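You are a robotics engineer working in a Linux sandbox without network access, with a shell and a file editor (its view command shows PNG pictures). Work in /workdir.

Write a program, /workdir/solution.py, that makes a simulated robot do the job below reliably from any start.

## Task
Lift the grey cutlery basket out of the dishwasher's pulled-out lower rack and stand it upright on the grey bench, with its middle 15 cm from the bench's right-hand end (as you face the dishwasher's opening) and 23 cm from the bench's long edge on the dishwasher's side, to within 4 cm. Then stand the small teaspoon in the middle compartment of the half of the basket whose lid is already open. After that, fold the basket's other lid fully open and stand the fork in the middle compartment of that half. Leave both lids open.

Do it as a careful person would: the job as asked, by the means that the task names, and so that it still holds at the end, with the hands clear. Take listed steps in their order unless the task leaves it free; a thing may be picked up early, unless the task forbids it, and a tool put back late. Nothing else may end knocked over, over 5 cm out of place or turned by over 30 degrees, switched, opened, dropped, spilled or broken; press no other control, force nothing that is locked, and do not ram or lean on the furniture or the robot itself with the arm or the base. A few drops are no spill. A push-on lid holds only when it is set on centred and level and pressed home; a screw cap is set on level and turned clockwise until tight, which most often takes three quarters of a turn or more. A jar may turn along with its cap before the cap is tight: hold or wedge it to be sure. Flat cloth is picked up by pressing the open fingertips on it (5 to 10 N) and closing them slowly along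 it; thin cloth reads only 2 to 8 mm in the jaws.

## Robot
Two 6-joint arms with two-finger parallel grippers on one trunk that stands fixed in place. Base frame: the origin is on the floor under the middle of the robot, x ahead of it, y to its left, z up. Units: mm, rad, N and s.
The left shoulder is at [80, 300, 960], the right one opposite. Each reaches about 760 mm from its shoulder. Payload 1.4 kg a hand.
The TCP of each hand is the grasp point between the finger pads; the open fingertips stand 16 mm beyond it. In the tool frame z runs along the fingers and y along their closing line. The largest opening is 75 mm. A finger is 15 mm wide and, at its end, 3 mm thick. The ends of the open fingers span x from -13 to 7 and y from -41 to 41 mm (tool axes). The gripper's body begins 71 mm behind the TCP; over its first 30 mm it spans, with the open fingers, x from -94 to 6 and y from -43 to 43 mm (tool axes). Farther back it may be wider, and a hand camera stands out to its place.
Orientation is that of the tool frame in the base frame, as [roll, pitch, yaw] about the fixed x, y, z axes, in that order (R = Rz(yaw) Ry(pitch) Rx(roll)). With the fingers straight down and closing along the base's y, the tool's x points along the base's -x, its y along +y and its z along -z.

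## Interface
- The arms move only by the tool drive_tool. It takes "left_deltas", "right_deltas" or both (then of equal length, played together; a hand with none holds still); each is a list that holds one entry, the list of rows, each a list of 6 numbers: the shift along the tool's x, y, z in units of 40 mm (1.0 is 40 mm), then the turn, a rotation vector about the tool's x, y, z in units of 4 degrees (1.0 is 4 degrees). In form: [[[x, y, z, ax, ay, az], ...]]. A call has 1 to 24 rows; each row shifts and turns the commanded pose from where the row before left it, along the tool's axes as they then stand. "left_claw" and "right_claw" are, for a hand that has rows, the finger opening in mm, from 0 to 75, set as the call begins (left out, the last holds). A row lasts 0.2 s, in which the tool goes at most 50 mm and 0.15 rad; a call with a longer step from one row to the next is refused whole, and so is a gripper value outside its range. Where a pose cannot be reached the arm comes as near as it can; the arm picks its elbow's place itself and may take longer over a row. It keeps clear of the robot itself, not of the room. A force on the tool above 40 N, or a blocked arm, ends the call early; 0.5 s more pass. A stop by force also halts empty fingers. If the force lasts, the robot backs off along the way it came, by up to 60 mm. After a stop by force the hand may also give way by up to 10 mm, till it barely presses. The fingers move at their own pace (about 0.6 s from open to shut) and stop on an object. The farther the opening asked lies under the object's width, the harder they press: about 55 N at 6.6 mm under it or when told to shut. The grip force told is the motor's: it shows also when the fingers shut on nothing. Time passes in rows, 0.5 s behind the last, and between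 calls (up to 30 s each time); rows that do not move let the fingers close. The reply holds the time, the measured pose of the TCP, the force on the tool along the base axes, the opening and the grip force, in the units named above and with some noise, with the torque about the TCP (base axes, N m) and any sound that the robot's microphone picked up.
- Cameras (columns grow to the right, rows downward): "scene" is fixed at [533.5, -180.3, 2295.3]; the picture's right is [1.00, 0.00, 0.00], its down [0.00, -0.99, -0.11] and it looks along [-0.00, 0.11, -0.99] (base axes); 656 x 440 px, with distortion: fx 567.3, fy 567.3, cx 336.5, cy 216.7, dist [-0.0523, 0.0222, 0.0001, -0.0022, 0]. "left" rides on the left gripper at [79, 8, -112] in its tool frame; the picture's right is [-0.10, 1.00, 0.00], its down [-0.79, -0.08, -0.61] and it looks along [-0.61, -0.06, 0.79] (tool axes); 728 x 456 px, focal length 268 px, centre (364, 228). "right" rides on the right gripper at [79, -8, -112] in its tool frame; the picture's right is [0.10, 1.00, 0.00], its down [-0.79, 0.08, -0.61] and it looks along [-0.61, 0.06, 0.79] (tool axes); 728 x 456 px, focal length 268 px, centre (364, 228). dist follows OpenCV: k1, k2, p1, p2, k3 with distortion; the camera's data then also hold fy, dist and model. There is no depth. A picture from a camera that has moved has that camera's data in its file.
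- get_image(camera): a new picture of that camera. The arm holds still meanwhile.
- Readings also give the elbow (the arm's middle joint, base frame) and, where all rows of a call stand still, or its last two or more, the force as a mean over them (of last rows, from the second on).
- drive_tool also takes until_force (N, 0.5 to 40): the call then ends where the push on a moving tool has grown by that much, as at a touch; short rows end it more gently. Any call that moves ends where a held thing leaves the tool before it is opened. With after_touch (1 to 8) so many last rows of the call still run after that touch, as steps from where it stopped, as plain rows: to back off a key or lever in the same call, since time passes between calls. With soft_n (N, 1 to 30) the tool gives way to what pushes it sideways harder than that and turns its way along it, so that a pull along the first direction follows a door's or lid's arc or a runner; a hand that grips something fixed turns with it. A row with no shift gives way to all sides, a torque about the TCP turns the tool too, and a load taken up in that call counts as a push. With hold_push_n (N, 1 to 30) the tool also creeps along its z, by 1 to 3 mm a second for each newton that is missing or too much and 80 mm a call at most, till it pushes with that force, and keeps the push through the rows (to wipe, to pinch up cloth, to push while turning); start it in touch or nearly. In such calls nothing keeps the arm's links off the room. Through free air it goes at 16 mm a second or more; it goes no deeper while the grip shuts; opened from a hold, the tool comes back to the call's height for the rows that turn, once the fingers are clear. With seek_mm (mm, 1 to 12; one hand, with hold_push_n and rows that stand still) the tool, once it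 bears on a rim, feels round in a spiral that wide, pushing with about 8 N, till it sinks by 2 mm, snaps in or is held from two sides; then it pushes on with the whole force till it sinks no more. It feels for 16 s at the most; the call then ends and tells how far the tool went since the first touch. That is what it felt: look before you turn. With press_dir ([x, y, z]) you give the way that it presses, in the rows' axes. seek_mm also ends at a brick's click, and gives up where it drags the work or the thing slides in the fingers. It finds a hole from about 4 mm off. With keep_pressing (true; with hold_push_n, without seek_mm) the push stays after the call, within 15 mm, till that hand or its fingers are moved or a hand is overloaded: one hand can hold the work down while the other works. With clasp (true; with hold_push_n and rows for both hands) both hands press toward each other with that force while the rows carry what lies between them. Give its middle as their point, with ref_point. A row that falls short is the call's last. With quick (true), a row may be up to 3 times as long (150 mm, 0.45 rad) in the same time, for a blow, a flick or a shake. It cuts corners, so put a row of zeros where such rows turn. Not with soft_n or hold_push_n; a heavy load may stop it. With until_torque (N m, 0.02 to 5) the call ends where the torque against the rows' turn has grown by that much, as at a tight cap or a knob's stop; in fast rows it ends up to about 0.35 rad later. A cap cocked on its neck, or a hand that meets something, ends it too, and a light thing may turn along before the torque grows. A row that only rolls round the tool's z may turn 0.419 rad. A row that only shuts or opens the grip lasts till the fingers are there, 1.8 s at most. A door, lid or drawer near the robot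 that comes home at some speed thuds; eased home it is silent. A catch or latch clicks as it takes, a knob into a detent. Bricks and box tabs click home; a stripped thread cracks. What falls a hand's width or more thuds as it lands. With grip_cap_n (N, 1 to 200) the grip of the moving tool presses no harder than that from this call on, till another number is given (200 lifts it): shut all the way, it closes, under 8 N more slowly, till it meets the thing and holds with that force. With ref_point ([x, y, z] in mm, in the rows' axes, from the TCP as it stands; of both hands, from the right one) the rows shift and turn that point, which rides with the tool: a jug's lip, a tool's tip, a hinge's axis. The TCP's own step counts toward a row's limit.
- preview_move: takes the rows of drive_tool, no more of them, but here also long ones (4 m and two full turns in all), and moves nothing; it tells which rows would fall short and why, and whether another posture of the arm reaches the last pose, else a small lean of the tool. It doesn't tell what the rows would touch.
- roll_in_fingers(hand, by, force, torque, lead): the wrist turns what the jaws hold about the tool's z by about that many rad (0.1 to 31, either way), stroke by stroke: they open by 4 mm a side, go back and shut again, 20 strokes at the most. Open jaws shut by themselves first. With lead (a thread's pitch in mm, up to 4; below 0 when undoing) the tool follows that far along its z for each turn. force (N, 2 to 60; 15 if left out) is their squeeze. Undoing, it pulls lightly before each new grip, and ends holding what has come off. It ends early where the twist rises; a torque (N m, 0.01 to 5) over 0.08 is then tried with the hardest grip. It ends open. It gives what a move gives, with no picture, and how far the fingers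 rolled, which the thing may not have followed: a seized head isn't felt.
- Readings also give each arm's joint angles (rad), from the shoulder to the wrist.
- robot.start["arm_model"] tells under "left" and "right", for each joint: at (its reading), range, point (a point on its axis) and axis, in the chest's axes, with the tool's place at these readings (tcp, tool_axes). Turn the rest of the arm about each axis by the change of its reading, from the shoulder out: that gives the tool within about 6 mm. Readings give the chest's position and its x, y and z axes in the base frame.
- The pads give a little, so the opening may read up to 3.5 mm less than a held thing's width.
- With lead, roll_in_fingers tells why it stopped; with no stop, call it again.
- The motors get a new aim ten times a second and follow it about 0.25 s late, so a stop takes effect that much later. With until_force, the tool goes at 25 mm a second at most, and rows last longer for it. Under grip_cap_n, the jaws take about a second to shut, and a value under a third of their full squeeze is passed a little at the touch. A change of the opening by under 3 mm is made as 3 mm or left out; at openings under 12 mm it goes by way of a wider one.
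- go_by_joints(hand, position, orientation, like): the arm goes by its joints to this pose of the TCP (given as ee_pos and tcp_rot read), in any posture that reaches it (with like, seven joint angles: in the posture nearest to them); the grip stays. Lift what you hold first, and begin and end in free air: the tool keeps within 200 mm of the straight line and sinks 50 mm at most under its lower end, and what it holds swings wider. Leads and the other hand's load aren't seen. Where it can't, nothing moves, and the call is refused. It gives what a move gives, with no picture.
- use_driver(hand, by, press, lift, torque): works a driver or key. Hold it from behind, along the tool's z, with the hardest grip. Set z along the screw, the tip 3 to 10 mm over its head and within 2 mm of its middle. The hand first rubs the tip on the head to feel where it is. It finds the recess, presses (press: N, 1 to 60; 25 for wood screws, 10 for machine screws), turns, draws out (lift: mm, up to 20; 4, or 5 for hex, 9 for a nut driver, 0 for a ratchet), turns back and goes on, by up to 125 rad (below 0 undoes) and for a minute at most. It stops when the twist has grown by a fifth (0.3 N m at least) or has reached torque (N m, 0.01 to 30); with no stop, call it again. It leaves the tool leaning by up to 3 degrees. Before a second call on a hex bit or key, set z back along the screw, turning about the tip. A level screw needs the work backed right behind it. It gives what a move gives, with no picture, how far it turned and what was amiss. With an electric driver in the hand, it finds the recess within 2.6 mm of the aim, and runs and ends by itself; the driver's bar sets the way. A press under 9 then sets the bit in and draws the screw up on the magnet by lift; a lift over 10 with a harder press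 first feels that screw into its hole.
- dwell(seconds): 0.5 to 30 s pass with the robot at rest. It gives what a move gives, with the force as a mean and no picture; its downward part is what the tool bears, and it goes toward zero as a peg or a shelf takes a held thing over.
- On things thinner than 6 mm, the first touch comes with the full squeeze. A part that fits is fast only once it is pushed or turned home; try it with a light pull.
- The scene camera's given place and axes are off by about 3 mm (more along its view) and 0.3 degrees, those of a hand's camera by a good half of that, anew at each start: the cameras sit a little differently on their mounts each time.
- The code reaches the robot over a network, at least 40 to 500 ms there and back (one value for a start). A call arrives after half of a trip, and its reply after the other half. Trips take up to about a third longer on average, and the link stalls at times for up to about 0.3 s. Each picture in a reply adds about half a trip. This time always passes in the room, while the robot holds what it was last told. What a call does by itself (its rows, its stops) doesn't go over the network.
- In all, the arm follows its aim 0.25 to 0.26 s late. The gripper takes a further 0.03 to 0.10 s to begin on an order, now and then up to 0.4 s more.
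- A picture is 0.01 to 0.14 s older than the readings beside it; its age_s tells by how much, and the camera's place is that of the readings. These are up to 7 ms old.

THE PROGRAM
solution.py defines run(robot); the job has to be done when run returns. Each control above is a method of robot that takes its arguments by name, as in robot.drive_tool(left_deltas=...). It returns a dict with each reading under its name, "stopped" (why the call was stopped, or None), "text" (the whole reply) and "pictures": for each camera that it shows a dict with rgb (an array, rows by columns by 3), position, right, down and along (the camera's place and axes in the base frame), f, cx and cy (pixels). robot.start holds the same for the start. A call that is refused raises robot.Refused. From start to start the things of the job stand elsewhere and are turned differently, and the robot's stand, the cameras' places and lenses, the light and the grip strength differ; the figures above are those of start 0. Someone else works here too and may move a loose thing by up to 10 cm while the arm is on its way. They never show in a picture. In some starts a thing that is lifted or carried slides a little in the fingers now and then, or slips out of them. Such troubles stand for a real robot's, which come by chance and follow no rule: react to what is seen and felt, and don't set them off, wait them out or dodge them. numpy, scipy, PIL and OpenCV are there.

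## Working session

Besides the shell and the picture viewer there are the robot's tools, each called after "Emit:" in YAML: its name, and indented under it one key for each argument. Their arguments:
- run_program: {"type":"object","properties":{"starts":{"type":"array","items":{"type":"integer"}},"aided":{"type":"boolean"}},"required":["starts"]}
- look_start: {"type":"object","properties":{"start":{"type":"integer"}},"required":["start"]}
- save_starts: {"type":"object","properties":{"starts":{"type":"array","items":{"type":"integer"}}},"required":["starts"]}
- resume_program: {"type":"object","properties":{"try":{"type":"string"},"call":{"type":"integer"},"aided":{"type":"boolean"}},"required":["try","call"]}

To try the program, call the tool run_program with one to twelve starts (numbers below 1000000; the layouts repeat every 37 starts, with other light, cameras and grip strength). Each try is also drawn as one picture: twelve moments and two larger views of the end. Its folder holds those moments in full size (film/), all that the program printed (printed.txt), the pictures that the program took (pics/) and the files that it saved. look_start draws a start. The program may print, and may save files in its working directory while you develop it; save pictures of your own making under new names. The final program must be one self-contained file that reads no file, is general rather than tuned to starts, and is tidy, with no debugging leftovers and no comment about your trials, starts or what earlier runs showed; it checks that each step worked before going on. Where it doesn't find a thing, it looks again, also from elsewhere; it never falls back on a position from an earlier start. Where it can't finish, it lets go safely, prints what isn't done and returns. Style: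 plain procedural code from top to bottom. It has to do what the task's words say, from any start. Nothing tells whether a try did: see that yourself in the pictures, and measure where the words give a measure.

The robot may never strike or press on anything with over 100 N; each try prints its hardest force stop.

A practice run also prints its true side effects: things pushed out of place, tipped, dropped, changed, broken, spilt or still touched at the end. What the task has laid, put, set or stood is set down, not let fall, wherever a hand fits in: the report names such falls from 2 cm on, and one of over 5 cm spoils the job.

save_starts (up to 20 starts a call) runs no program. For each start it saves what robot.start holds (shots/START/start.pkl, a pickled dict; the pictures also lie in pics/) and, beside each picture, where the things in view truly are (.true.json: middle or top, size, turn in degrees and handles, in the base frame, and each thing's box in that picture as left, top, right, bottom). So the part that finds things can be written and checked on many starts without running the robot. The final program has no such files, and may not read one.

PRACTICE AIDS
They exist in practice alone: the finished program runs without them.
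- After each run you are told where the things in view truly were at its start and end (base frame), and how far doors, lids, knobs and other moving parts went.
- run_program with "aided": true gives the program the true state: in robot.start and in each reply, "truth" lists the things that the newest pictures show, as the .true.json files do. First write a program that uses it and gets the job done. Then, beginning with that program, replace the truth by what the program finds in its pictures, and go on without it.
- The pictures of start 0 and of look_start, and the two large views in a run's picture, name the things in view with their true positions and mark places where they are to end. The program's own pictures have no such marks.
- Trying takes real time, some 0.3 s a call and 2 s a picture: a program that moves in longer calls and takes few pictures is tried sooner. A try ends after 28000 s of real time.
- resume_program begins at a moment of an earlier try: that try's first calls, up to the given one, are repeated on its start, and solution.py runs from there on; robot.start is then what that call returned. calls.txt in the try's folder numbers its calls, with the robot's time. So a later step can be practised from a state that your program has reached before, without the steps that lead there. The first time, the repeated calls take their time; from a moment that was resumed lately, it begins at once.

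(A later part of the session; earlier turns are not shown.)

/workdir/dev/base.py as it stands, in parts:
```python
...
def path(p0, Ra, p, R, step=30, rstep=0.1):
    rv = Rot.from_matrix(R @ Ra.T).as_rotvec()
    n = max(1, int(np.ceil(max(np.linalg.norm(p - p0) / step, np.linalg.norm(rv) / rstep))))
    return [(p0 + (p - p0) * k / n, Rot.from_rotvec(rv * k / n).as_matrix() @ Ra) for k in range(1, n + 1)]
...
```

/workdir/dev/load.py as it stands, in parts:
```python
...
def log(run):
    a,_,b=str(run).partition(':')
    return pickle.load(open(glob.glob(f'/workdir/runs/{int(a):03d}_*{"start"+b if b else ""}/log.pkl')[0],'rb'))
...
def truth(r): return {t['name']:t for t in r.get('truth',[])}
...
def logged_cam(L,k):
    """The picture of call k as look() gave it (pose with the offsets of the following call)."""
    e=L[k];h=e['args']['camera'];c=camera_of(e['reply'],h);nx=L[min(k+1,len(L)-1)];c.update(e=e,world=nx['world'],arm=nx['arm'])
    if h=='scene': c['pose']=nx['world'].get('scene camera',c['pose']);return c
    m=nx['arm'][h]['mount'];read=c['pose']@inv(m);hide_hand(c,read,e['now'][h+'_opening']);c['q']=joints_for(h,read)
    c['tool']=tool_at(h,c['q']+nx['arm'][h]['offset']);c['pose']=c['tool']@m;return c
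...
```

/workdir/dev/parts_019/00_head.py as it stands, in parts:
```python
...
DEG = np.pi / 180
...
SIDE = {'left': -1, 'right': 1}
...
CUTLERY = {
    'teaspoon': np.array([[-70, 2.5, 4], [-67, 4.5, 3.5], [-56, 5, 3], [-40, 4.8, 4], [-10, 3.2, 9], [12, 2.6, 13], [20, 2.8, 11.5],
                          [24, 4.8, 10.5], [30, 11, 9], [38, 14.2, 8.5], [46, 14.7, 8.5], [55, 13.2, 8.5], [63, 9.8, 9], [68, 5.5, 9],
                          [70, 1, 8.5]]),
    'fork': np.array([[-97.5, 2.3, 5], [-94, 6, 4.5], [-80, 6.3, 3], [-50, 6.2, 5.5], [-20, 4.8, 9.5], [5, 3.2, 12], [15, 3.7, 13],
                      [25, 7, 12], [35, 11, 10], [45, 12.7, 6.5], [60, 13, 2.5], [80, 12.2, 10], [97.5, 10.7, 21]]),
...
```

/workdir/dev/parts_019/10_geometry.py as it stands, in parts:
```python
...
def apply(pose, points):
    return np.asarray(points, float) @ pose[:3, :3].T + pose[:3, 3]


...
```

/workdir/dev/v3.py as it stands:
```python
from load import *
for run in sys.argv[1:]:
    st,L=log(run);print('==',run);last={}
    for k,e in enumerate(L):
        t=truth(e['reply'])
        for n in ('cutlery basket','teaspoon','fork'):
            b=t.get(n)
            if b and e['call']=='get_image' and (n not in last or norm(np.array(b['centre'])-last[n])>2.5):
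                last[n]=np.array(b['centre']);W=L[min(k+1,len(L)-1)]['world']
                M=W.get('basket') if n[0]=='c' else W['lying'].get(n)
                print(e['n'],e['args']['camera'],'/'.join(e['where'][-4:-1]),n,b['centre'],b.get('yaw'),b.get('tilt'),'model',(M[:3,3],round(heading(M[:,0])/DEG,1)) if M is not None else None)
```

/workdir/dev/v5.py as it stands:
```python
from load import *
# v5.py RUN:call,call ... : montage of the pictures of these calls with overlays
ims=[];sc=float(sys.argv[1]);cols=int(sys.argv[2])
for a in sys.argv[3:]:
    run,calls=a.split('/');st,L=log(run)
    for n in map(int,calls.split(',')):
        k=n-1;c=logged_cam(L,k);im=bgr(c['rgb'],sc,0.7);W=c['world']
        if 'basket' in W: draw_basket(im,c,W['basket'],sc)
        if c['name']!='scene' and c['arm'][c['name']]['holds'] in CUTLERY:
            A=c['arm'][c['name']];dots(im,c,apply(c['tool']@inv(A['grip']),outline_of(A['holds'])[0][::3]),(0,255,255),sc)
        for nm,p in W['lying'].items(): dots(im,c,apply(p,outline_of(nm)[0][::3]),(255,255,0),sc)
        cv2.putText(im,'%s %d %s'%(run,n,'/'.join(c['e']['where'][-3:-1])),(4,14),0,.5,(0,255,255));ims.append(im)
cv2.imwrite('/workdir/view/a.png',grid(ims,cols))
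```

```bash
cd /workdir; export OMP_NUM_THREADS=1 OPENBLAS_NUM_THREADS=1; python3 dev/v5.py 0.9 3 19:13/301,307,310 19:21/213,219,223; python3 dev/v3.py 19:13 19:21 19:30 | cut -c1-200
```

```text
== 19:13
3 scene get_bearings/survey/look_from_above cutlery basket [696.0, -286.0, 946.0] 165.0 0 model (array([ 697.5, -284.8,  837.2]), np.float64(164.8))
3 scene get_bearings/survey/look_from_above teaspoon [599.0, 150.0, 717.0] 82.0 0 model None
3 scene get_bearings/survey/look_from_above fork [289.0, 130.0, 721.0] -168.0 0 model None
31 scene place_basket/set_basket_down/sight_held_basket cutlery basket [335.0, -72.0, 1025.0] -102.0 10 model (array([ 696.6, -284.8,  836.4]), np.float64(164.3))
34 scene place_basket/set_basket_down/sight_held_basket cutlery basket [329.0, -80.0, 947.0] -105.0 10 model (array([ 696.6, -284.8,  836.4]), np.float64(164.3))
51 scene find_basket/<genexpr>/look_from_above cutlery basket [331.0, -96.0, 819.0] -104.0 0 model (array([332.3, -95.3, 710. ]), np.float64(-104.1))
84 left stand_piece/pick_up/sight_held_piece teaspoon [598.0, 150.0, 787.0] 86.0 83 model None
101 scene find_basket/<genexpr>/look_from_above teaspoon [450.0, 240.0, 717.0] -99.0 13 model (array([451.9, 241.9, 710. ]), np.float64(-79.9))
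131 scene stand_piece/find_piece/look_from_above teaspoon [462.0, 237.0, 718.0] -125.0 176 model None
157 left stand_piece/pick_up/sight_held_piece teaspoon [462.0, 236.0, 788.0] -126.0 176 model None
175 scene find_basket/<genexpr>/look_from_above teaspoon [452.0, 244.0, 718.0] -81.0 176 model (array([451.9, 241.9, 710. ]), np.float64(-79.9))
192 left stand_piece/pick_up/sight_held_piece teaspoon [450.0, 243.0, 790.0] -82.0 176 model None
195 left poise_piece/measure_basket/look_from teaspoon [332.0, 18.0, 972.0] 71.0 119 model None
197 left put_in_basket/poise_piece/sight_held_piece teaspoon [344.0, -27.0, 944.0] -33.0 88 model None
202 left stand_piece/put_in_basket/poise_piece teaspoon [345.0, -47.0, 922.0] -23.0 89 model None
225 scene find_basket/<genexpr>/look_from_above teaspoon [337.0, -36.0, 778.0] -42.0 80 model None
235 scene find_basket/<genexpr>/look_from_above cutlery basket [332.0, -93.0, 819.0] -105.0 0 model (array([333.5, -92.8, 710. ]), np.float64(-104.1))
257 left stand_piece/pick_up/sight_held_piece fork [288.0, 128.0, 794.0] -170.0 0 model None
273 scene find_basket/<genexpr>/look_from_above fork [295.0, 238.0, 721.0] 126.0 0 model (array([286.9, 241.6, 710. ]), np.float64(125.1))
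301 right stand_piece/pick_up/sight_held_piece fork [296.0, 236.0, 782.0] 125.0 1 model None
304 right poise_piece/measure_basket/look_from fork [301.0, -193.0, 956.0] -112.0 49 model None
307 right put_in_basket/poise_piece/sight_held_piece fork [308.0, -167.0, 968.0] 62.0 98 model None
310 right stand_piece/put_in_basket/poise_piece fork [313.0, -142.0, 955.0] -98.0 81 model None
338 scene find_basket/<genexpr>/look_from_above cutlery basket [337.0, -81.0, 819.0] -104.0 0 model (array([339.1, -81. , 710. ]), np.float64(-104.3))
338 scene find_basket/<genexpr>/look_from_above teaspoon [349.0, -26.0, 775.0] -47.0 66 model None
338 scene find_basket/<genexpr>/look_from_above fork [309.0, -205.0, 786.0] -106.0 56 model None
== 19:21
3 scene get_bearings/survey/look_from_above cutlery basket [696.0, -236.0, 946.0] 165.0 0 model (array([ 693.8, -235.9,  837.1]), np.float64(165.1))
3 scene get_bearings/survey/look_from_above teaspoon [476.0, 231.0, 717.0] -117.0 0 model None
3 scene get_bearings/survey/look_from_above fork [309.0, 191.0, 721.0] 81.0 0 model None
31 scene place_basket/set_basket_down/sight_held_basket cutlery basket [337.0, -25.0, 1016.0] -103.0 10 model (array([ 690.9, -232.6,  838.7]), np.float64(164.8))
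34 scene place_basket/set_basket_down/sight_held_basket cutlery basket [326.0, -27.0, 942.0] -105.0 9 model (array([ 690.9, -232.6,  838.7]), np.float64(164.8))
52 scene find_basket/<genexpr>/look_from_above cutlery basket [329.0, -38.0, 819.0] -103.0 0 model (array([324.8, -37.5, 710.1]), np.float64(-102.9))
81 left stand_piece/pick_up/sight_held_piece teaspoon [480.0, 234.0, 776.0] -116.0 2 model None
95 scene find_basket/<genexpr>/look_from_above teaspoon [467.0, 244.0, 717.0] -87.0 0 model (array([478.8, 243.5, 710. ]), np.float64(-84.8))
113 left stand_piece/pick_up/sight_held_piece teaspoon [468.0, 246.0, 791.0] -86.0 1 model None
116 left poise_piece/measure_basket/look_from teaspoon [328.0, 50.0, 938.0] 98.0 76 model None
118 left put_in_basket/poise_piece/sight_held_piece teaspoon [342.0, 27.0, 951.0] -36.0 95 model None
122 left stand_piece/put_in_basket/poise_piece teaspoon [337.0, 2.0, 937.0] -44.0 96 model None
141 scene find_basket/<genexpr>/look_from_above teaspoon [355.0, -15.0, 782.0] 121.0 82 model None
173 left stand_piece/pick_up/sight_held_piece fork [309.0, 192.0, 799.0] 81.0 2 model None
186 scene find_basket/<genexpr>/look_from_above fork [291.0, 255.0, 721.0] 125.0 0 model (array([283.8, 257.8, 710. ]), np.float64(125.2))
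213 right stand_piece/pick_up/sight_held_piece fork [290.0, 253.0, 788.0] 125.0 2 model None
216 right poise_piece/measure_basket/look_from fork [305.0, -138.0, 915.0] -121.0 68 model None
219 right put_in_basket/poise_piece/sight_held_piece fork [310.0, -106.0, 962.0] 60.0 99 model None
223 right stand_piece/put_in_basket/poise_piece fork [314.0, -100.0, 958.0] -98.0 81 model None
248 scene find_basket/<genexpr>/look_from_above cutlery basket [333.0, -32.0, 819.0] -104.0 0 model (array([328.5, -30. , 710.1]), np.float64(-103.6))
248 scene find_basket/<genexpr>/look_from_above teaspoon [359.0, -5.0, 781.0] 117.0 78 model None
248 scene find_basket/<genexpr>/look_from_above fork [308.0, -121.0, 832.0] -106.0 36 model None
== 19:30
3 scene get_bearings/survey/look_from_above cutlery basket [696.0, -236.0, 946.0] 165.0 0 model (array([ 696.1, -235.3,  837.5]), np.float64(164.5))
3 scene get_bearings/survey/look_from_above teaspoon [515.0, 154.0, 717.0] 17.0 0 model None
3 scene get_bearings/survey/look_from_above fork [371.0, 304.0, 721.0] -16.0 0 model None
27 scene place_basket/set_basket_down/sight_held_basket cutlery basket [321.0, -31.0, 1027.0] -94.0 5 model (array([ 700.1, -239.4,  837.9]), np.float64(163.4))
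30 scene place_basket/set_basket_down/sight_held_basket cutlery basket [321.0, -38.0, 950.0] -96.0 5 model (array([ 700.1, -239.4,  837.9]), np.float64(163.4))
48 scene find_basket/<genexpr>/look_from_above cutlery basket [325.0, -45.0, 819.0] -96.0 0 model (array([326.1, -39.9, 710. ]), np.float64(-95.8))
69 left stand_piece/pick_up/sight_held_piece teaspoon [512.0, 154.0, 786.0] 16.0 4 model None
88 scene find_basket/<genexpr>/look_from_above teaspoon [598.0, 217.0, 717.0] -81.0 5 model (array([587.1, 219.2, 710. ]), np.float64(-80.3))
116 left stand_piece/pick_up/sight_held_piece teaspoon [595.0, 218.0, 781.0] -80.0 5 model None
119 left poise_piece/measure_basket/look_from teaspoon [335.0, 75.0, 905.0] 116.0 79 model None
122 left put_in_basket/poise_piece/sight_held_piece teaspoon [333.0, 29.0, 935.0] -110.0 92 model None
126 left stand_piece/put_in_basket/poise_piece teaspoon [337.0, 2.0, 928.0] -144.0 90 model None
146 scene find_basket/<genexpr>/look_from_above teaspoon [343.0, -17.0, 781.0] 140.0 78 model None
157 scene find_basket/<genexpr>/look_from_above cutlery basket [326.0, -42.0, 819.0] -95.0 0 model (array([323.7, -36.3, 710.1]), np.float64(-95.7))
157 scene find_basket/<genexpr>/look_from_above teaspoon [344.0, -14.0, 781.0] 140.0 78 model None
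178 left stand_piece/pick_up/sight_held_piece fork [368.0, 307.0, 791.0] -16.0 1 model None
195 scene find_basket/<genexpr>/look_from_above fork [443.0, 198.0, 721.0] 0.0 0 model (array([436.9, 190. , 710. ]), np.float64(-0.3))
215 right stand_piece/pick_up/sight_held_piece fork [441.0, 197.0, 781.0] -2.0 3 model None
218 right poise_piece/measure_basket/look_from fork [304.0, -139.0, 924.0] -107.0 62 model None
241 scene stand_piece/find_piece/look_from_above fork [445.0, 204.0, 721.0] -1.0 0 model None
287 right stand_piece/pick_up/sight_held_piece fork [443.0, 204.0, 785.0] -3.0 2 model None
290 right poise_piece/measure_basket/look_from fork [286.0, -139.0, 940.0] -93.0 63 model None
292 right put_in_basket/poise_piece/sight_held_piece fork [314.0, -122.0, 968.0] 53.0 97 model None
296 right stand_piece/put_in_basket/poise_piece fork [299.0, -99.0, 954.0] -39.0 91 model None
316 scene find_basket/<genexpr>/look_from_above fork [338.0, -84.0, 800.0] -159.0 68 model None
```

View /workdir/view/a.png

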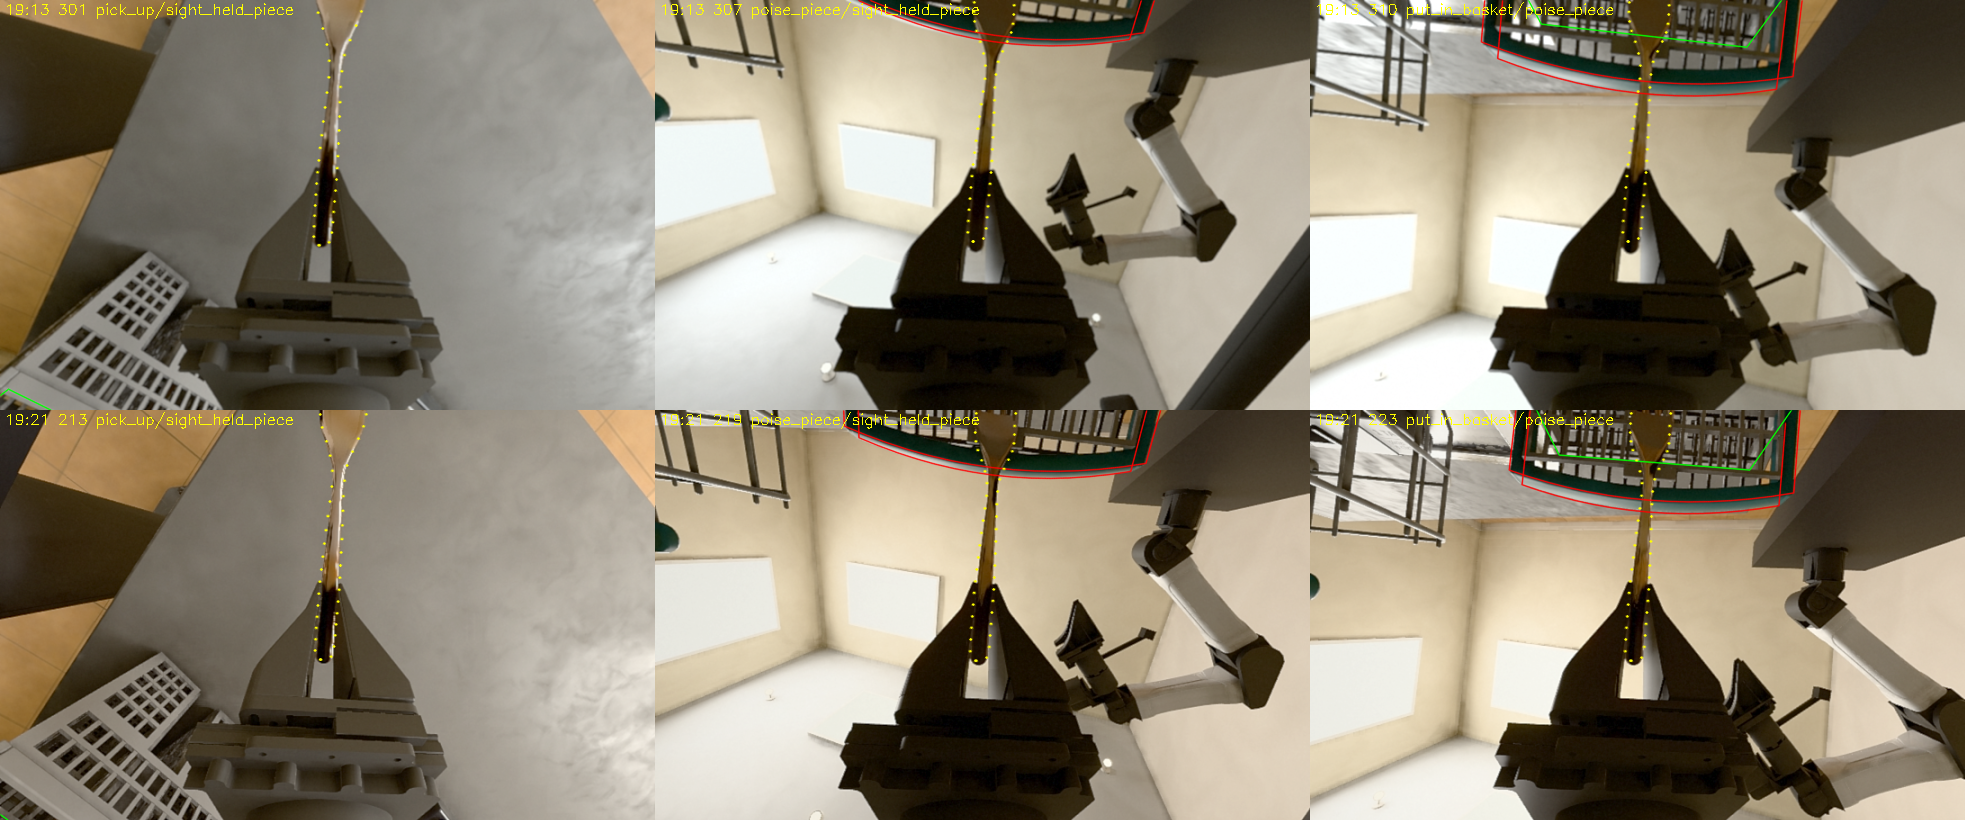

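```bash
cd /workdir; export OMP_NUM_THREADS=1 OPENBLAS_NUM_THREADS=1; cat > dev/t70.py <<'E'
from load import *
import os
for d in sorted(glob.glob('/workdir/runs/0[1-9][0-9]_start*')):
    r=int(d.split('/')[-1][:3]);s=d.split('start')[-1]
    if r<int(sys.argv[1]) or not os.path.exists(d+'/log.pkl'): continue
    st,L=log(f'{r}:{s}');g0={}
    for k,e in enumerate(L):
        for h in SIDE:
            A=e['arm'][h]
            if A.get('holds') in CUTLERY:
                g0.setdefault(h,A['grip'])
                if e['call']=='get_image' and e['args']['camera']==h:
                    t=truth(e['reply']).get(A['holds'])
                    if not t: continue
                    c=logged_cam(L,k);P=c['tool']@inv(g0[h]);P2=c['tool']@inv(c['arm'][h]['grip']) if c['arm'][h]['holds'] else P
                    mid=[0,0,11 if A['holds']=='fork' else 7]
                    print(r,s,e['n'],h[0],A['holds'][:4],e['where'][-2][:10],'open',e['now'][h+'_opening'],'tilt true %d nominal %.0f believed %.0f'%(t['tilt'],np.arccos(P[2,2])/DEG,np.arccos(P2[2,2])/DEG),'miss nominal',(np.array(t['centre'])-apply(P,mid))@P[:3,:3],'believed',(np.array(t['centre'])-apply(P2,mid))@P[:3,:3])
            else: g0.pop(h,None)
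E
python3 dev/t70.py 14
```

```text
15 5 69 l teas sight_held open 6.2 tilt true 4 nominal 1 believed 2 miss nominal [ 5.1 -3.8 -0.9] believed [ 5.2 -5.4  2. ]
15 5 123 l teas sight_held open 6.2 tilt true 15 nominal 0 believed 2 miss nominal [-7.1  0.6  0.9] believed [-6.4 -0.8  2.1]
15 5 185 l teas sight_held open 7.4 tilt true 19 nominal 1 believed 4 miss nominal [-5.1  1.7  3.1] believed [-8.4  0.3  4.7]
15 5 215 l teas sight_held open 6.2 tilt true 175 nominal 0 believed 6 miss nominal [-7.3 -2.2 -8.3] believed [-9.6 -2.3 -3.9]
15 5 244 l teas sight_held open 8.2 tilt true 176 nominal 0 believed 5 miss nominal [-2.3  3.3 -1.7] believed [1.1 2.  2.2]
15 5 249 l teas sight_held open 8.2 tilt true 85 nominal 88 believed 93 miss nominal [-2.3 -1.4 -2.2] believed [ 1.1 -2.7  1.6]
15 5 256 l teas put_in_bas open 8.2 tilt true 86 nominal 88 believed 93 miss nominal [-0.5 -0.3 -1.4] believed [ 2.9 -1.7  2.5]
15 5 266 l teas put_in_bas open 8.2 tilt true 85 nominal 89 believed 89 miss nominal [-1.6 -0.7  0.2] believed [-1.6 -0.7  0.2]
15 5 301 l fork sight_held open 7.9 tilt true 0 nominal 0 believed 1 miss nominal [0.9 2.1 0.4] believed [1.3 2.7 0.5]
15 5 333 l fork sight_held open 10.1 tilt true 2 nominal 0 believed 1 miss nominal [-0.3  5.2  2.2] believed [-0.7  1.7  1.8]
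15 5 340 l fork sight_held open 10.1 tilt true 93 nominal 92 believed 91 miss nominal [ 6.  -4.7 -1.1] believed [ 5.5 -8.2 -1.5]
15 5 426 l fork sight_held open 10.1 tilt true 1 nominal 0 believed 1 miss nominal [1.  6.  2.5] believed [0.1 2.4 1.8]
15 5 430 l fork sight_held open 10.1 tilt true 92 nominal 91 believed 90 miss nominal [ 6.2 -5.  -0.7] believed [ 5.2 -8.6 -1.3]
15 5 471 l fork sight_held open 10.1 tilt true 1 nominal 0 believed 2 miss nominal [0.1 5.8 2.1] believed [-0.8  2.6  1.3]
15 5 476 l fork sight_held open 10.1 tilt true 93 nominal 92 believed 91 miss nominal [ 6.  -3.5  0.1] believed [ 4.4 -6.7 -0.9]
15 5 516 l fork sight_held open 10.1 tilt true 5 nominal 0 believed 2 miss nominal [ 0.7  4.9 -3. ] believed [ 0.9  2.6 -0.4]
15 5 520 l fork sight_held open 10.1 tilt true 94 nominal 89 believed 91 miss nominal [ 5.5 -6.3 -6.6] believed [ 5.8 -8.6 -4. ]
16 12 93 l teas sight_held open 7.0 tilt true 0 nominal 0 believed 1 miss nominal [16.6 -6.2 -0.1] believed [14.  -7.2  0.5]
16 12 131 l teas sight_held open 7.7 tilt true 1 nominal 0 believed 1 miss nominal [-9.   5.   8.7] believed [-11.8   4.7   8.7]
16 12 133 l teas look_from open 7.7 tilt true 73 nominal 73 believed 74 miss nominal [ 9.3 -7.2 11.3] believed [ 6.5 -7.5 11.3]
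16 12 136 l teas sight_held open 7.7 tilt true 90 nominal 90 believed 93 miss nominal [12.5 -8.3 13.1] believed [ 7.4 -9.1 14.8]
16 12 148 l teas put_in_bas open 7.7 tilt true 85 nominal 86 believed 89 miss nominal [ 10.6 -14.    7.4] believed [  5.4 -14.8   9. ]
16 12 162 l teas put_in_bas open 7.7 tilt true 86 nominal 87 believed 87 miss nominal [  6.9 -17.1   9.7] believed [  6.9 -17.1   9.7]
16 5 114 l teas sight_held open 5.8 tilt true 19 nominal 1 believed 5 miss nominal [ 6.3 -5.5 -0.8] believed [ 5.5 -7.8  0.5]
17 0 76 l teas sight_held open 7.8 tilt true 2 nominal 1 believed 2 miss nominal [-2.2 -0.6 -0.7] believed [-2.5  0.9 -2.1]
17 0 79 l teas look_from open 7.8 tilt true 77 nominal 75 believed 74 miss nominal [ 1.6 -1.4  3.5] believed [1.3 0.1 2. ]
17 0 81 l teas sight_held open 7.8 tilt true 91 nominal 90 believed 94 miss nominal [ 2.2 -3.1  3.6] believed [-0.7 -2.   8. ]
17 0 86 l teas put_in_bas open 7.8 tilt true 83 nominal 81 believed 85 miss nominal [ 2.6 -4.2  2.5] believed [-0.3 -3.1  6.9]
17 0 103 l teas put_in_bas open 7.8 tilt true 82 nominal 82 believed 86 miss nominal [ 2.5 -4.3  3.8] believed [-0.4 -3.2  8.2]
17 0 150 l fork sight_held open 14.6 tilt true 1 nominal 1 believed 1 miss nominal [ 7.4 -1.7  2.3] believed [ 3.8 -0.5  2.1]
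17 0 182 l fork sight_held open 10.4 tilt true 1 nominal 0 believed 1 miss nominal [0.9 0.4 0.5] believed [-4.  -0.2  1.2]
17 0 184 l fork look_from open 10.4 tilt true 22 nominal 23 believed 23 miss nominal [ 1.5  0.3 -0. ] believed [-3.5 -0.4  0.7]
17 0 189 l fork sight_held open 10.4 tilt true 90 nominal 89 believed 95 miss nominal [ 8.5 -3.4  1.1] believed [ 4.9 -4.7  8.3]
17 0 193 l fork put_in_bas open 10.4 tilt true 94 nominal 92 believed 98 miss nominal [ 8.4 -5.1 -1.1] believed [ 4.8 -6.4  6.1]
17 0 237 l fork sight_held open 10.4 tilt true 1 nominal 0 believed 1 miss nominal [-0.4  0.5 -0.3] believed [-2.2 -0.5 -1.1]
17 0 240 l fork look_from open 10.4 tilt true 82 nominal 81 believed 81 miss nominal [2.8 0.4 2.4] believed [ 1.  -0.7  1.6]
17 0 244 l fork sight_held open 10.4 tilt true 90 nominal 89 believed 90 miss nominal [ 7.5 -4.  -0. ] believed [ 4.7 -5.3  1.4]
17 0 250 l fork put_in_bas open 10.4 tilt true 87 nominal 86 believed 87 miss nominal [ 7.8 -3.7  0.8] believed [ 4.9 -4.9  2.3]
17 0 299 l fork sight_held open 10.4 tilt true 1 nominal 0 believed 0 miss nominal [ 1.9 -1.8  0.1] believed [-2.  -1.4 -0.6]
17 0 302 l fork look_from open 10.4 tilt true 53 nominal 52 believed 52 miss nominal [ 6.6 -0.6  1.4] believed [ 2.7 -0.2  0.7]
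17 0 305 l fork sight_held open 10.4 tilt true 92 nominal 90 believed 91 miss nominal [ 9.1 -5.5 -0.1] believed [ 4.7 -5.5  0.8]
17 0 309 l fork put_in_bas open 10.4 tilt true 92 nominal 91 believed 91 miss nominal [ 8.7 -5.1  0.3] believed [ 4.2 -5.1  1.2]
17 0 354 l fork sight_held open 10.4 tilt true 1 nominal 0 believed 1 miss nominal [ 0.3 -2.2 -0.4] believed [-2.5 -1.4 -1. ]
17 0 356 l fork look_from open 10.4 tilt true 34 nominal 36 believed 36 miss nominal [ 1.  -0.7 -0.6] believed [-1.8  0.2 -1.3]
17 0 360 l fork sight_held open 10.4 tilt true 92 nominal 91 believed 95 miss nominal [ 8.1 -5.5  0.2] believed [ 6.  -5.3  6.4]
17 0 364 l fork put_in_bas open 10.4 tilt true 90 nominal 88 believed 92 miss nominal [ 8.4 -5.7  0.4] believed [ 6.3 -5.5  6.6]
17 0 414 l fork sight_held open 10.4 tilt true 1 nominal 0 believed 1 miss nominal [ 2.3 -2.   0.6] believed [-1.6 -1.7 -0.7]
17 0 416 l fork look_from open 10.4 tilt true 36 nominal 38 believed 39 miss nominal [ 1.  -0.7  0.3] believed [-2.9 -0.4 -1.1]
17 0 421 l fork sight_held open 10.4 tilt true 92 nominal 91 believed 90 miss nominal [ 9.4 -5.1  0.8] believed [ 5.5 -4.9 -0.6]
17 0 429 l fork put_in_bas open 10.4 tilt true 89 nominal 88 believed 87 miss nominal [ 9.2 -5.7  0.8] believed [ 5.3 -5.5 -0.6]
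17 12 74 l teas sight_held open 6.3 tilt true 7 nominal 0 believed 0 miss nominal [ 7.  -4.6  5.4] believed [ 7.  -4.6  5.4]
17 12 136 l teas sight_held open 7.7 tilt true 4 nominal 0 believed 2 miss nominal [ 3.3 12.9 10.5] believed [ 0.4 12.6 12. ]
17 12 139 l teas look_from open 7.7 tilt true 92 nominal 90 believed 92 miss nominal [ 3.8 -5.7  6.8] believed [ 0.9 -6.1  8.4]
17 12 142 l teas sight_held open 7.7 tilt true 90 nominal 88 believed 94 miss nominal [ 9.8 -5.7  8.6] believed [ 4.3 -6.1 13.5]
17 12 147 l teas put_in_bas open 7.7 tilt true 84 nominal 82 believed 88 miss nominal [ 8.6 -7.7  9.8] believed [ 3.1 -8.1 14.8]
17 12 162 l teas put_in_bas open 7.7 tilt true 84 nominal 82 believed 88 miss nominal [ 4.9 -6.9 13.4] believed [-0.6 -7.3 18.3]
17 12 211 l fork sight_held open 9.4 tilt true 1 nominal 0 believed 1 miss nominal [-6.6  8.1  8.6] believed [-8.5  7.2 11. ]
17 12 214 l fork look_from open 9.4 tilt true 26 nominal 25 believed 25 miss nominal [0.1 8.3 8.6] believed [-1.8  7.4 11.1]
17 12 219 l fork sight_held open 9.4 tilt true 100 nominal 100 believed 101 miss nominal [ 13.4 -12.2  -8.7] believed [ 11.5 -13.1  -6.2]
17 12 222 l fork put_in_bas open 9.4 tilt true 103 nominal 103 believed 104 miss nominal [ 15.3 -15.1  -9.1] believed [ 13.4 -16.   -6.6]
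17 12 271 l fork sight_held open 9.8 tilt true 1 nominal 0 believed 2 miss nominal [-5.8  7.2  7.9] believed [-9.   5.6 10.4]
17 12 274 l fork look_from open 9.8 tilt true 36 nominal 37 believed 36 miss nominal [1.6 9.3 8.6] believed [-1.6  7.7 11.1]
17 12 278 l fork sight_held open 9.8 tilt true 100 nominal 100 believed 101 miss nominal [ 14.2 -11.8 -10.1] believed [ 11.  -13.5  -7.6]
17 12 285 l fork put_in_bas open 9.4 tilt true 83 nominal 93 believed 94 miss nominal [  8.2 -15.7  -0.7] believed [  5.  -17.3   1.8]
17 12 331 l fork sight_held open 9.4 tilt true 1 nominal 0 believed 0 miss nominal [-3.   5.8  4.1] believed [-4.2  5.2  4.2]
17 12 334 l fork look_from open 9.4 tilt true 40 nominal 41 believed 41 miss nominal [15.2 -6.9  3.5] believed [13.9 -7.5  3.6]
17 12 336 l fork sight_held open 9.4 tilt true 107 nominal 105 believed 102 miss nominal [ 15.1 -18.6 -17. ] believed [ 15.  -19.1 -18.4]
17 12 341 l fork put_in_bas open 9.4 tilt true 102 nominal 100 believed 98 miss nominal [  9.7 -12.5 -16.3] believed [  9.6 -13.1 -17.7]
17 12 357 l fork put_in_bas open 9.4 tilt true 103 nominal 101 believed 99 miss nominal [  4.9 -14.7 -21.7] believed [  4.8 -15.2 -23.1]
17 5 99 l teas sight_held open 6.2 tilt true 5 nominal 0 believed 3 miss nominal [ 5.3 -5.3 -0.2] believed [ 3.5 -7.3  1.5]
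17 5 195 l teas sight_held open 7.7 tilt true 2 nominal 0 believed 1 miss nominal [-5.   3.7  5. ] believed [-6.9  1.8  4.5]
17 5 198 l teas look_from open 7.7 tilt true 73 nominal 72 believed 72 miss nominal [ 3.  -0.6  7.9] believed [ 1.1 -2.5  7.4]
17 5 200 l teas sight_held open 7.7 tilt true 92 nominal 91 believed 90 miss nominal [ 2.7 -2.   9.7] believed [ 0.8 -3.9  9.1]
17 5 205 l teas put_in_bas open 7.7 tilt true 86 nominal 86 believed 85 miss nominal [ 3.2 -3.2  8.8] believed [ 1.3 -5.2  8.2]
17 5 225 l teas put_in_bas open 7.7 tilt true 85 nominal 87 believed 86 miss nominal [ 1.4 -4.5 12.5] believed [-0.5 -6.4 11.9]
17 5 267 l fork sight_held open 7.9 tilt true 1 nominal 0 believed 1 miss nominal [1.9 3.3 0.6] believed [1.  4.8 1.1]
17 5 428 r fork sight_held open 10.3 tilt true 3 nominal 0 believed 0 miss nominal [ 8.5  4.5 -9.9] believed [ 8.5  4.5 -9.9]
17 5 431 r fork look_from open 10.3 tilt true 110 nominal 94 believed 94 miss nominal [ 10.4   1.6 -26.6] believed [ 10.4   1.6 -26.6]
17 5 434 r fork sight_held open 10.3 tilt true 95 nominal 90 believed 90 miss nominal [13.8 -2.1 -9.4] believed [13.8 -2.1 -9.4]
17 5 438 r fork put_in_bas open 10.3 tilt true 103 nominal 98 believed 98 miss nominal [13.4 -2.5 -8.6] believed [13.4 -2.5 -8.6]
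17 5 450 r fork put_in_bas open 10.3 tilt true 102 nominal 99 believed 99 miss nominal [12.4 -1.7 -6.3] believed [12.4 -1.7 -6.3]
18 0 74 l teas sight_held open 7.8 tilt true 4 nominal 0 believed 0 miss nominal [-2.2 -2.6  0.5] believed [-4.1  0.9  0.6]
18 0 77 l teas look_from open 7.8 tilt true 76 nominal 75 believed 75 miss nominal [ 0.3 -3.7  2.9] believed [-1.6 -0.3  3.1]
18 0 79 l teas sight_held open 7.8 tilt true 89 nominal 88 believed 88 miss nominal [ 0.  -5.4  3.3] believed [-2.2 -2.8  3.5]
18 0 83 l teas put_in_bas open 7.8 tilt true 91 nominal 90 believed 90 miss nominal [ 0.8 -3.9  2. ] believed [-1.5 -1.3  2.1]
18 0 99 l teas put_in_bas open 7.8 tilt true 90 nominal 90 believed 90 miss nominal [ 0.2 -4.9  5.1] believed [-2.  -2.2  5.2]
18 0 142 l fork sight_held open 14.6 tilt true 1 nominal 0 believed 0 miss nominal [ 7.4 -2.7  5. ] believed [ 5.5 -1.3  4.8]
18 0 215 r fork sight_held open 9.9 tilt true 1 nominal 1 believed 1 miss nominal [-1.6 -0.8 -2.8] believed [-1.6 -0.8 -2.8]
18 0 219 r fork look_from open 9.9 tilt true 93 nominal 92 believed 92 miss nominal [12.4  5.3 -1.5] believed [12.4  5.3 -1.5]
18 0 221 r fork sight_held open 9.9 tilt true 90 nominal 89 believed 89 miss nominal [10.3  4.6  1.6] believed [10.3  4.6  1.6]
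18 0 226 r fork put_in_bas open 9.9 tilt true 92 nominal 90 believed 90 miss nominal [11.5  4.1  2.4] believed [11.5  4.1  2.4]
18 0 238 r fork put_in_bas open 9.9 tilt true 91 nominal 92 believed 92 miss nominal [6.9 1.9 5.2] believed [6.9 1.9 5.2]
18 13 172 l teas sight_held open 6.2 tilt true 18 nominal 0 believed 0 miss nominal [ 4.8 -5.6  3. ] believed [ 4.8 -5.6  3. ]
18 13 211 l teas sight_held open 7.5 tilt true 18 nominal 1 believed 1 miss nominal [0.1 4.7 1.9] believed [-2.4  3.3  2.4]
18 13 214 l teas look_from open 0.8 tilt true 97 nominal 74 believed 75 miss nominal [ 1.2 -2.9 -0.5] believed [-1.2 -4.3  0. ]
18 8 32 l fork sight_held open 8.2 tilt true 1 nominal 0 believed 6 miss nominal [-3.7  0.6 -2.9] believed [-2.9  1.  -5.6]
18 8 102 l teas sight_held open 6.3 tilt true 2 nominal 0 believed 0 miss nominal [-19.5   6.   -6.6] believed [-19.5   6.   -6.6]
18 8 165 l teas sight_held open 7.8 tilt true 1 nominal 0 believed 0 miss nominal [-6.  -8.  -2.4] believed [-9.5 -7.2 -2.3]
18 8 168 l teas look_from open 7.5 tilt true 62 nominal 56 believed 56 miss nominal [-6.5  7.5 -9.9] believed [-10.1   8.3  -9.9]
18 8 171 l teas sight_held open 7.5 tilt true 91 nominal 85 believed 85 miss nominal [-6.2  6.1 -8.4] believed [-1.7  6.5 -7.7]
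18 8 176 l teas put_in_bas open 7.5 tilt true 91 nominal 84 believed 84 miss nominal [-2.7  7.1 -9.2] believed [ 1.9  7.5 -8.6]
18 8 191 l teas put_in_bas open 7.5 tilt true 90 nominal 85 believed 85 miss nominal [-2.   7.6 -6.3] believed [ 2.6  8.  -5.6]
18 8 232 l fork sight_held open 8.2 tilt true 0 nominal 0 believed 0 miss nominal [ 7.4 -5.1 -0.8] believed [ 3.9 -4.5 -0.7]
18 8 290 r fork sight_held open 9.5 tilt true 4 nominal 0 believed 0 miss nominal [ 8.7 -1.4 -4.1] believed [ 7.1 -2.1 -4.3]
18 8 293 r fork look_from open 9.5 tilt true 75 nominal 70 believed 70 miss nominal [ 6.8  1.  -5.9] believed [ 5.3  0.4 -6. ]
18 8 297 r fork sight_held open 9.5 tilt true 93 nominal 89 believed 89 miss nominal [ 9.2  0.3 -4.9] believed [ 8.2 -0.8 -4.9]
18 8 300 r fork put_in_bas open 9.5 tilt true 92 nominal 88 believed 88 miss nominal [10.4  0.9 -3.7] believed [ 9.4 -0.2 -3.7]
18 8 312 r fork put_in_bas open 9.5 tilt true 92 nominal 90 believed 91 miss nominal [ 5.5 -1.5 -1.1] believed [ 4.5 -2.6 -1.1]
19 13 84 l teas sight_held open 1.9 tilt true 83 nominal 0 believed 0 miss nominal [-2.7 -6.2  3.9] believed [-2.7 -6.2  3.9]
19 13 157 l teas sight_held open 6.4 tilt true 176 nominal 0 believed 0 miss nominal [-6.4  2.2  1.9] believed [-6.5  1.3  2.4]
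19 13 192 l teas sight_held open 8.2 tilt true 176 nominal 0 believed 1 miss nominal [4.7 4.5 4.2] believed [4.3 3.3 4.5]
19 13 195 l teas look_from open 8.2 tilt true 119 nominal 58 believed 58 miss nominal [4.5 2.3 5.3] believed [4.1 1.1 5.6]
19 13 197 l teas sight_held open 8.2 tilt true 88 nominal 88 believed 88 miss nominal [2.2 4.4 4.2] believed [1.7 3.2 4.5]
19 13 202 l teas poise_piec open 8.2 tilt true 89 nominal 87 believed 87 miss nominal [1.9 3.2 5. ] believed [1.4 2.1 5.3]
19 13 257 l fork sight_held open 9.1 tilt true 0 nominal 0 believed 0 miss nominal [-6.9 -2.3  0.2] believed [-6.8 -3.2  0.3]
19 13 301 r fork sight_held open 9.1 tilt true 1 nominal 0 believed 4 miss nominal [-14.8   0.6  -9.1] believed [-13.5  -0.6  -1.6]
19 13 304 r fork look_from open 9.1 tilt true 49 nominal 43 believed 46 miss nominal [-3.   0.5 -4.8] believed [-1.7 -0.7  2.8]
19 13 307 r fork sight_held open 9.1 tilt true 98 nominal 91 believed 110 miss nominal [-4.7 -0.1 -4.2] believed [-4.9 -0.3 24.8]
19 13 310 r fork poise_piec open 9.1 tilt true 81 nominal 70 believed 89 miss nominal [-2.9 -0.4 -7.6] believed [-3.2 -0.5 21.3]
19 21 81 l teas sight_held open 7.4 tilt true 2 nominal 1 believed 1 miss nominal [  2.6 -12.   -8.4] believed [  3.7 -13.2  -8.3]
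19 21 113 l teas sight_held open 7.8 tilt true 1 nominal 1 believed 1 miss nominal [-5.4 -8.7 -3.9] believed [-6.7 -9.2 -3.9]
19 21 116 l teas look_from open 7.6 tilt true 76 nominal 70 believed 70 miss nominal [ -4.9   9.1 -12.2] believed [ -6.2   8.6 -12.2]
19 21 118 l teas sight_held open 7.1 tilt true 95 nominal 90 believed 90 miss nominal [-13.7   7.3 -11.1] believed [-15.    6.7 -11.1]
19 21 122 l teas poise_piec open 7.1 tilt true 96 nominal 91 believed 91 miss nominal [-12.8  10.2 -10.4] believed [-14.    9.6 -10.5]
19 21 173 l fork sight_held open 9.0 tilt true 2 nominal 0 believed 0 miss nominal [-4.5  2.6  0. ] believed [-4.5  2.6  0. ]
19 21 213 r fork sight_held open 9.2 tilt true 2 nominal 0 believed 0 miss nominal [-24.1  -9.1   5. ] believed [-22.5  -8.6   5. ]
19 21 216 r fork look_from open 9.2 tilt true 68 nominal 65 believed 64 miss nominal [7.1 9.3 0.5] believed [8.7 9.7 0.5]
19 21 219 r fork sight_held open 9.2 tilt true 99 nominal 95 believed 107 miss nominal [11.9  8.6  1.7] believed [13.6  9.8 18.4]
19 21 223 r fork poise_piec open 9.2 tilt true 81 nominal 77 believed 89 miss nominal [10.   9.6  2. ] believed [11.6 10.9 18.7]
19 30 69 l teas sight_held open 7.8 tilt true 4 nominal 0 believed 0 miss nominal [11.4  9.3 -0.8] believed [11.4  9.3 -0.8]
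19 30 116 l teas sight_held open 7.8 tilt true 5 nominal 0 believed 0 miss nominal [10.2 10.6  8.5] believed [-1.1 12.5  8.3]
19 30 119 l teas look_from open 7.8 tilt true 79 nominal 77 believed 77 miss nominal [14.8 -3.9  9. ] believed [ 3.5 -1.9  8.8]
19 30 122 l teas sight_held open 7.8 tilt true 92 nominal 90 believed 90 miss nominal [18.7 -8.1  6.7] believed [ 6.1 -6.9  6.4]
19 30 126 l teas poise_piec open 7.8 tilt true 90 nominal 89 believed 89 miss nominal [ 19.2 -13.3   6.7] believed [  6.5 -12.1   6.4]
19 30 178 l fork sight_held open 9.4 tilt true 1 nominal 0 believed 0 miss nominal [ 1.4  1.9 -0.8] believed [ 1.4  1.9 -0.8]
19 30 215 r fork sight_held open 10.4 tilt true 3 nominal 1 believed 1 miss nominal [  5.3  -0.4 -10.1] believed [ -1.2   2.5 -10.1]
19 30 218 r fork look_from open 10.4 tilt true 62 nominal 61 believed 61 miss nominal [ 7.2 -4.2 -4.6] believed [ 0.7 -1.3 -4.5]
19 30 287 r fork sight_held open 10.4 tilt true 2 nominal 0 believed 0 miss nominal [  3.2  -1.4 -10.6] believed [ -2.9   1.3 -10.4]
19 30 290 r fork look_from open 10.4 tilt true 63 nominal 60 believed 60 miss nominal [ 4.2 -4.9 -4. ] believed [-1.9 -2.2 -3.8]
19 30 292 r fork sight_held open 10.4 tilt true 97 nominal 94 believed 103 miss nominal [ 6.4 -3.6 -3.6] believed [-0.5 -0.5 12.6]
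19 30 296 r fork poise_piec open 10.4 tilt true 91 nominal 89 believed 98 miss nominal [ 6.9 -6.  -0.8] believed [-0.1 -2.9 15.4]
```

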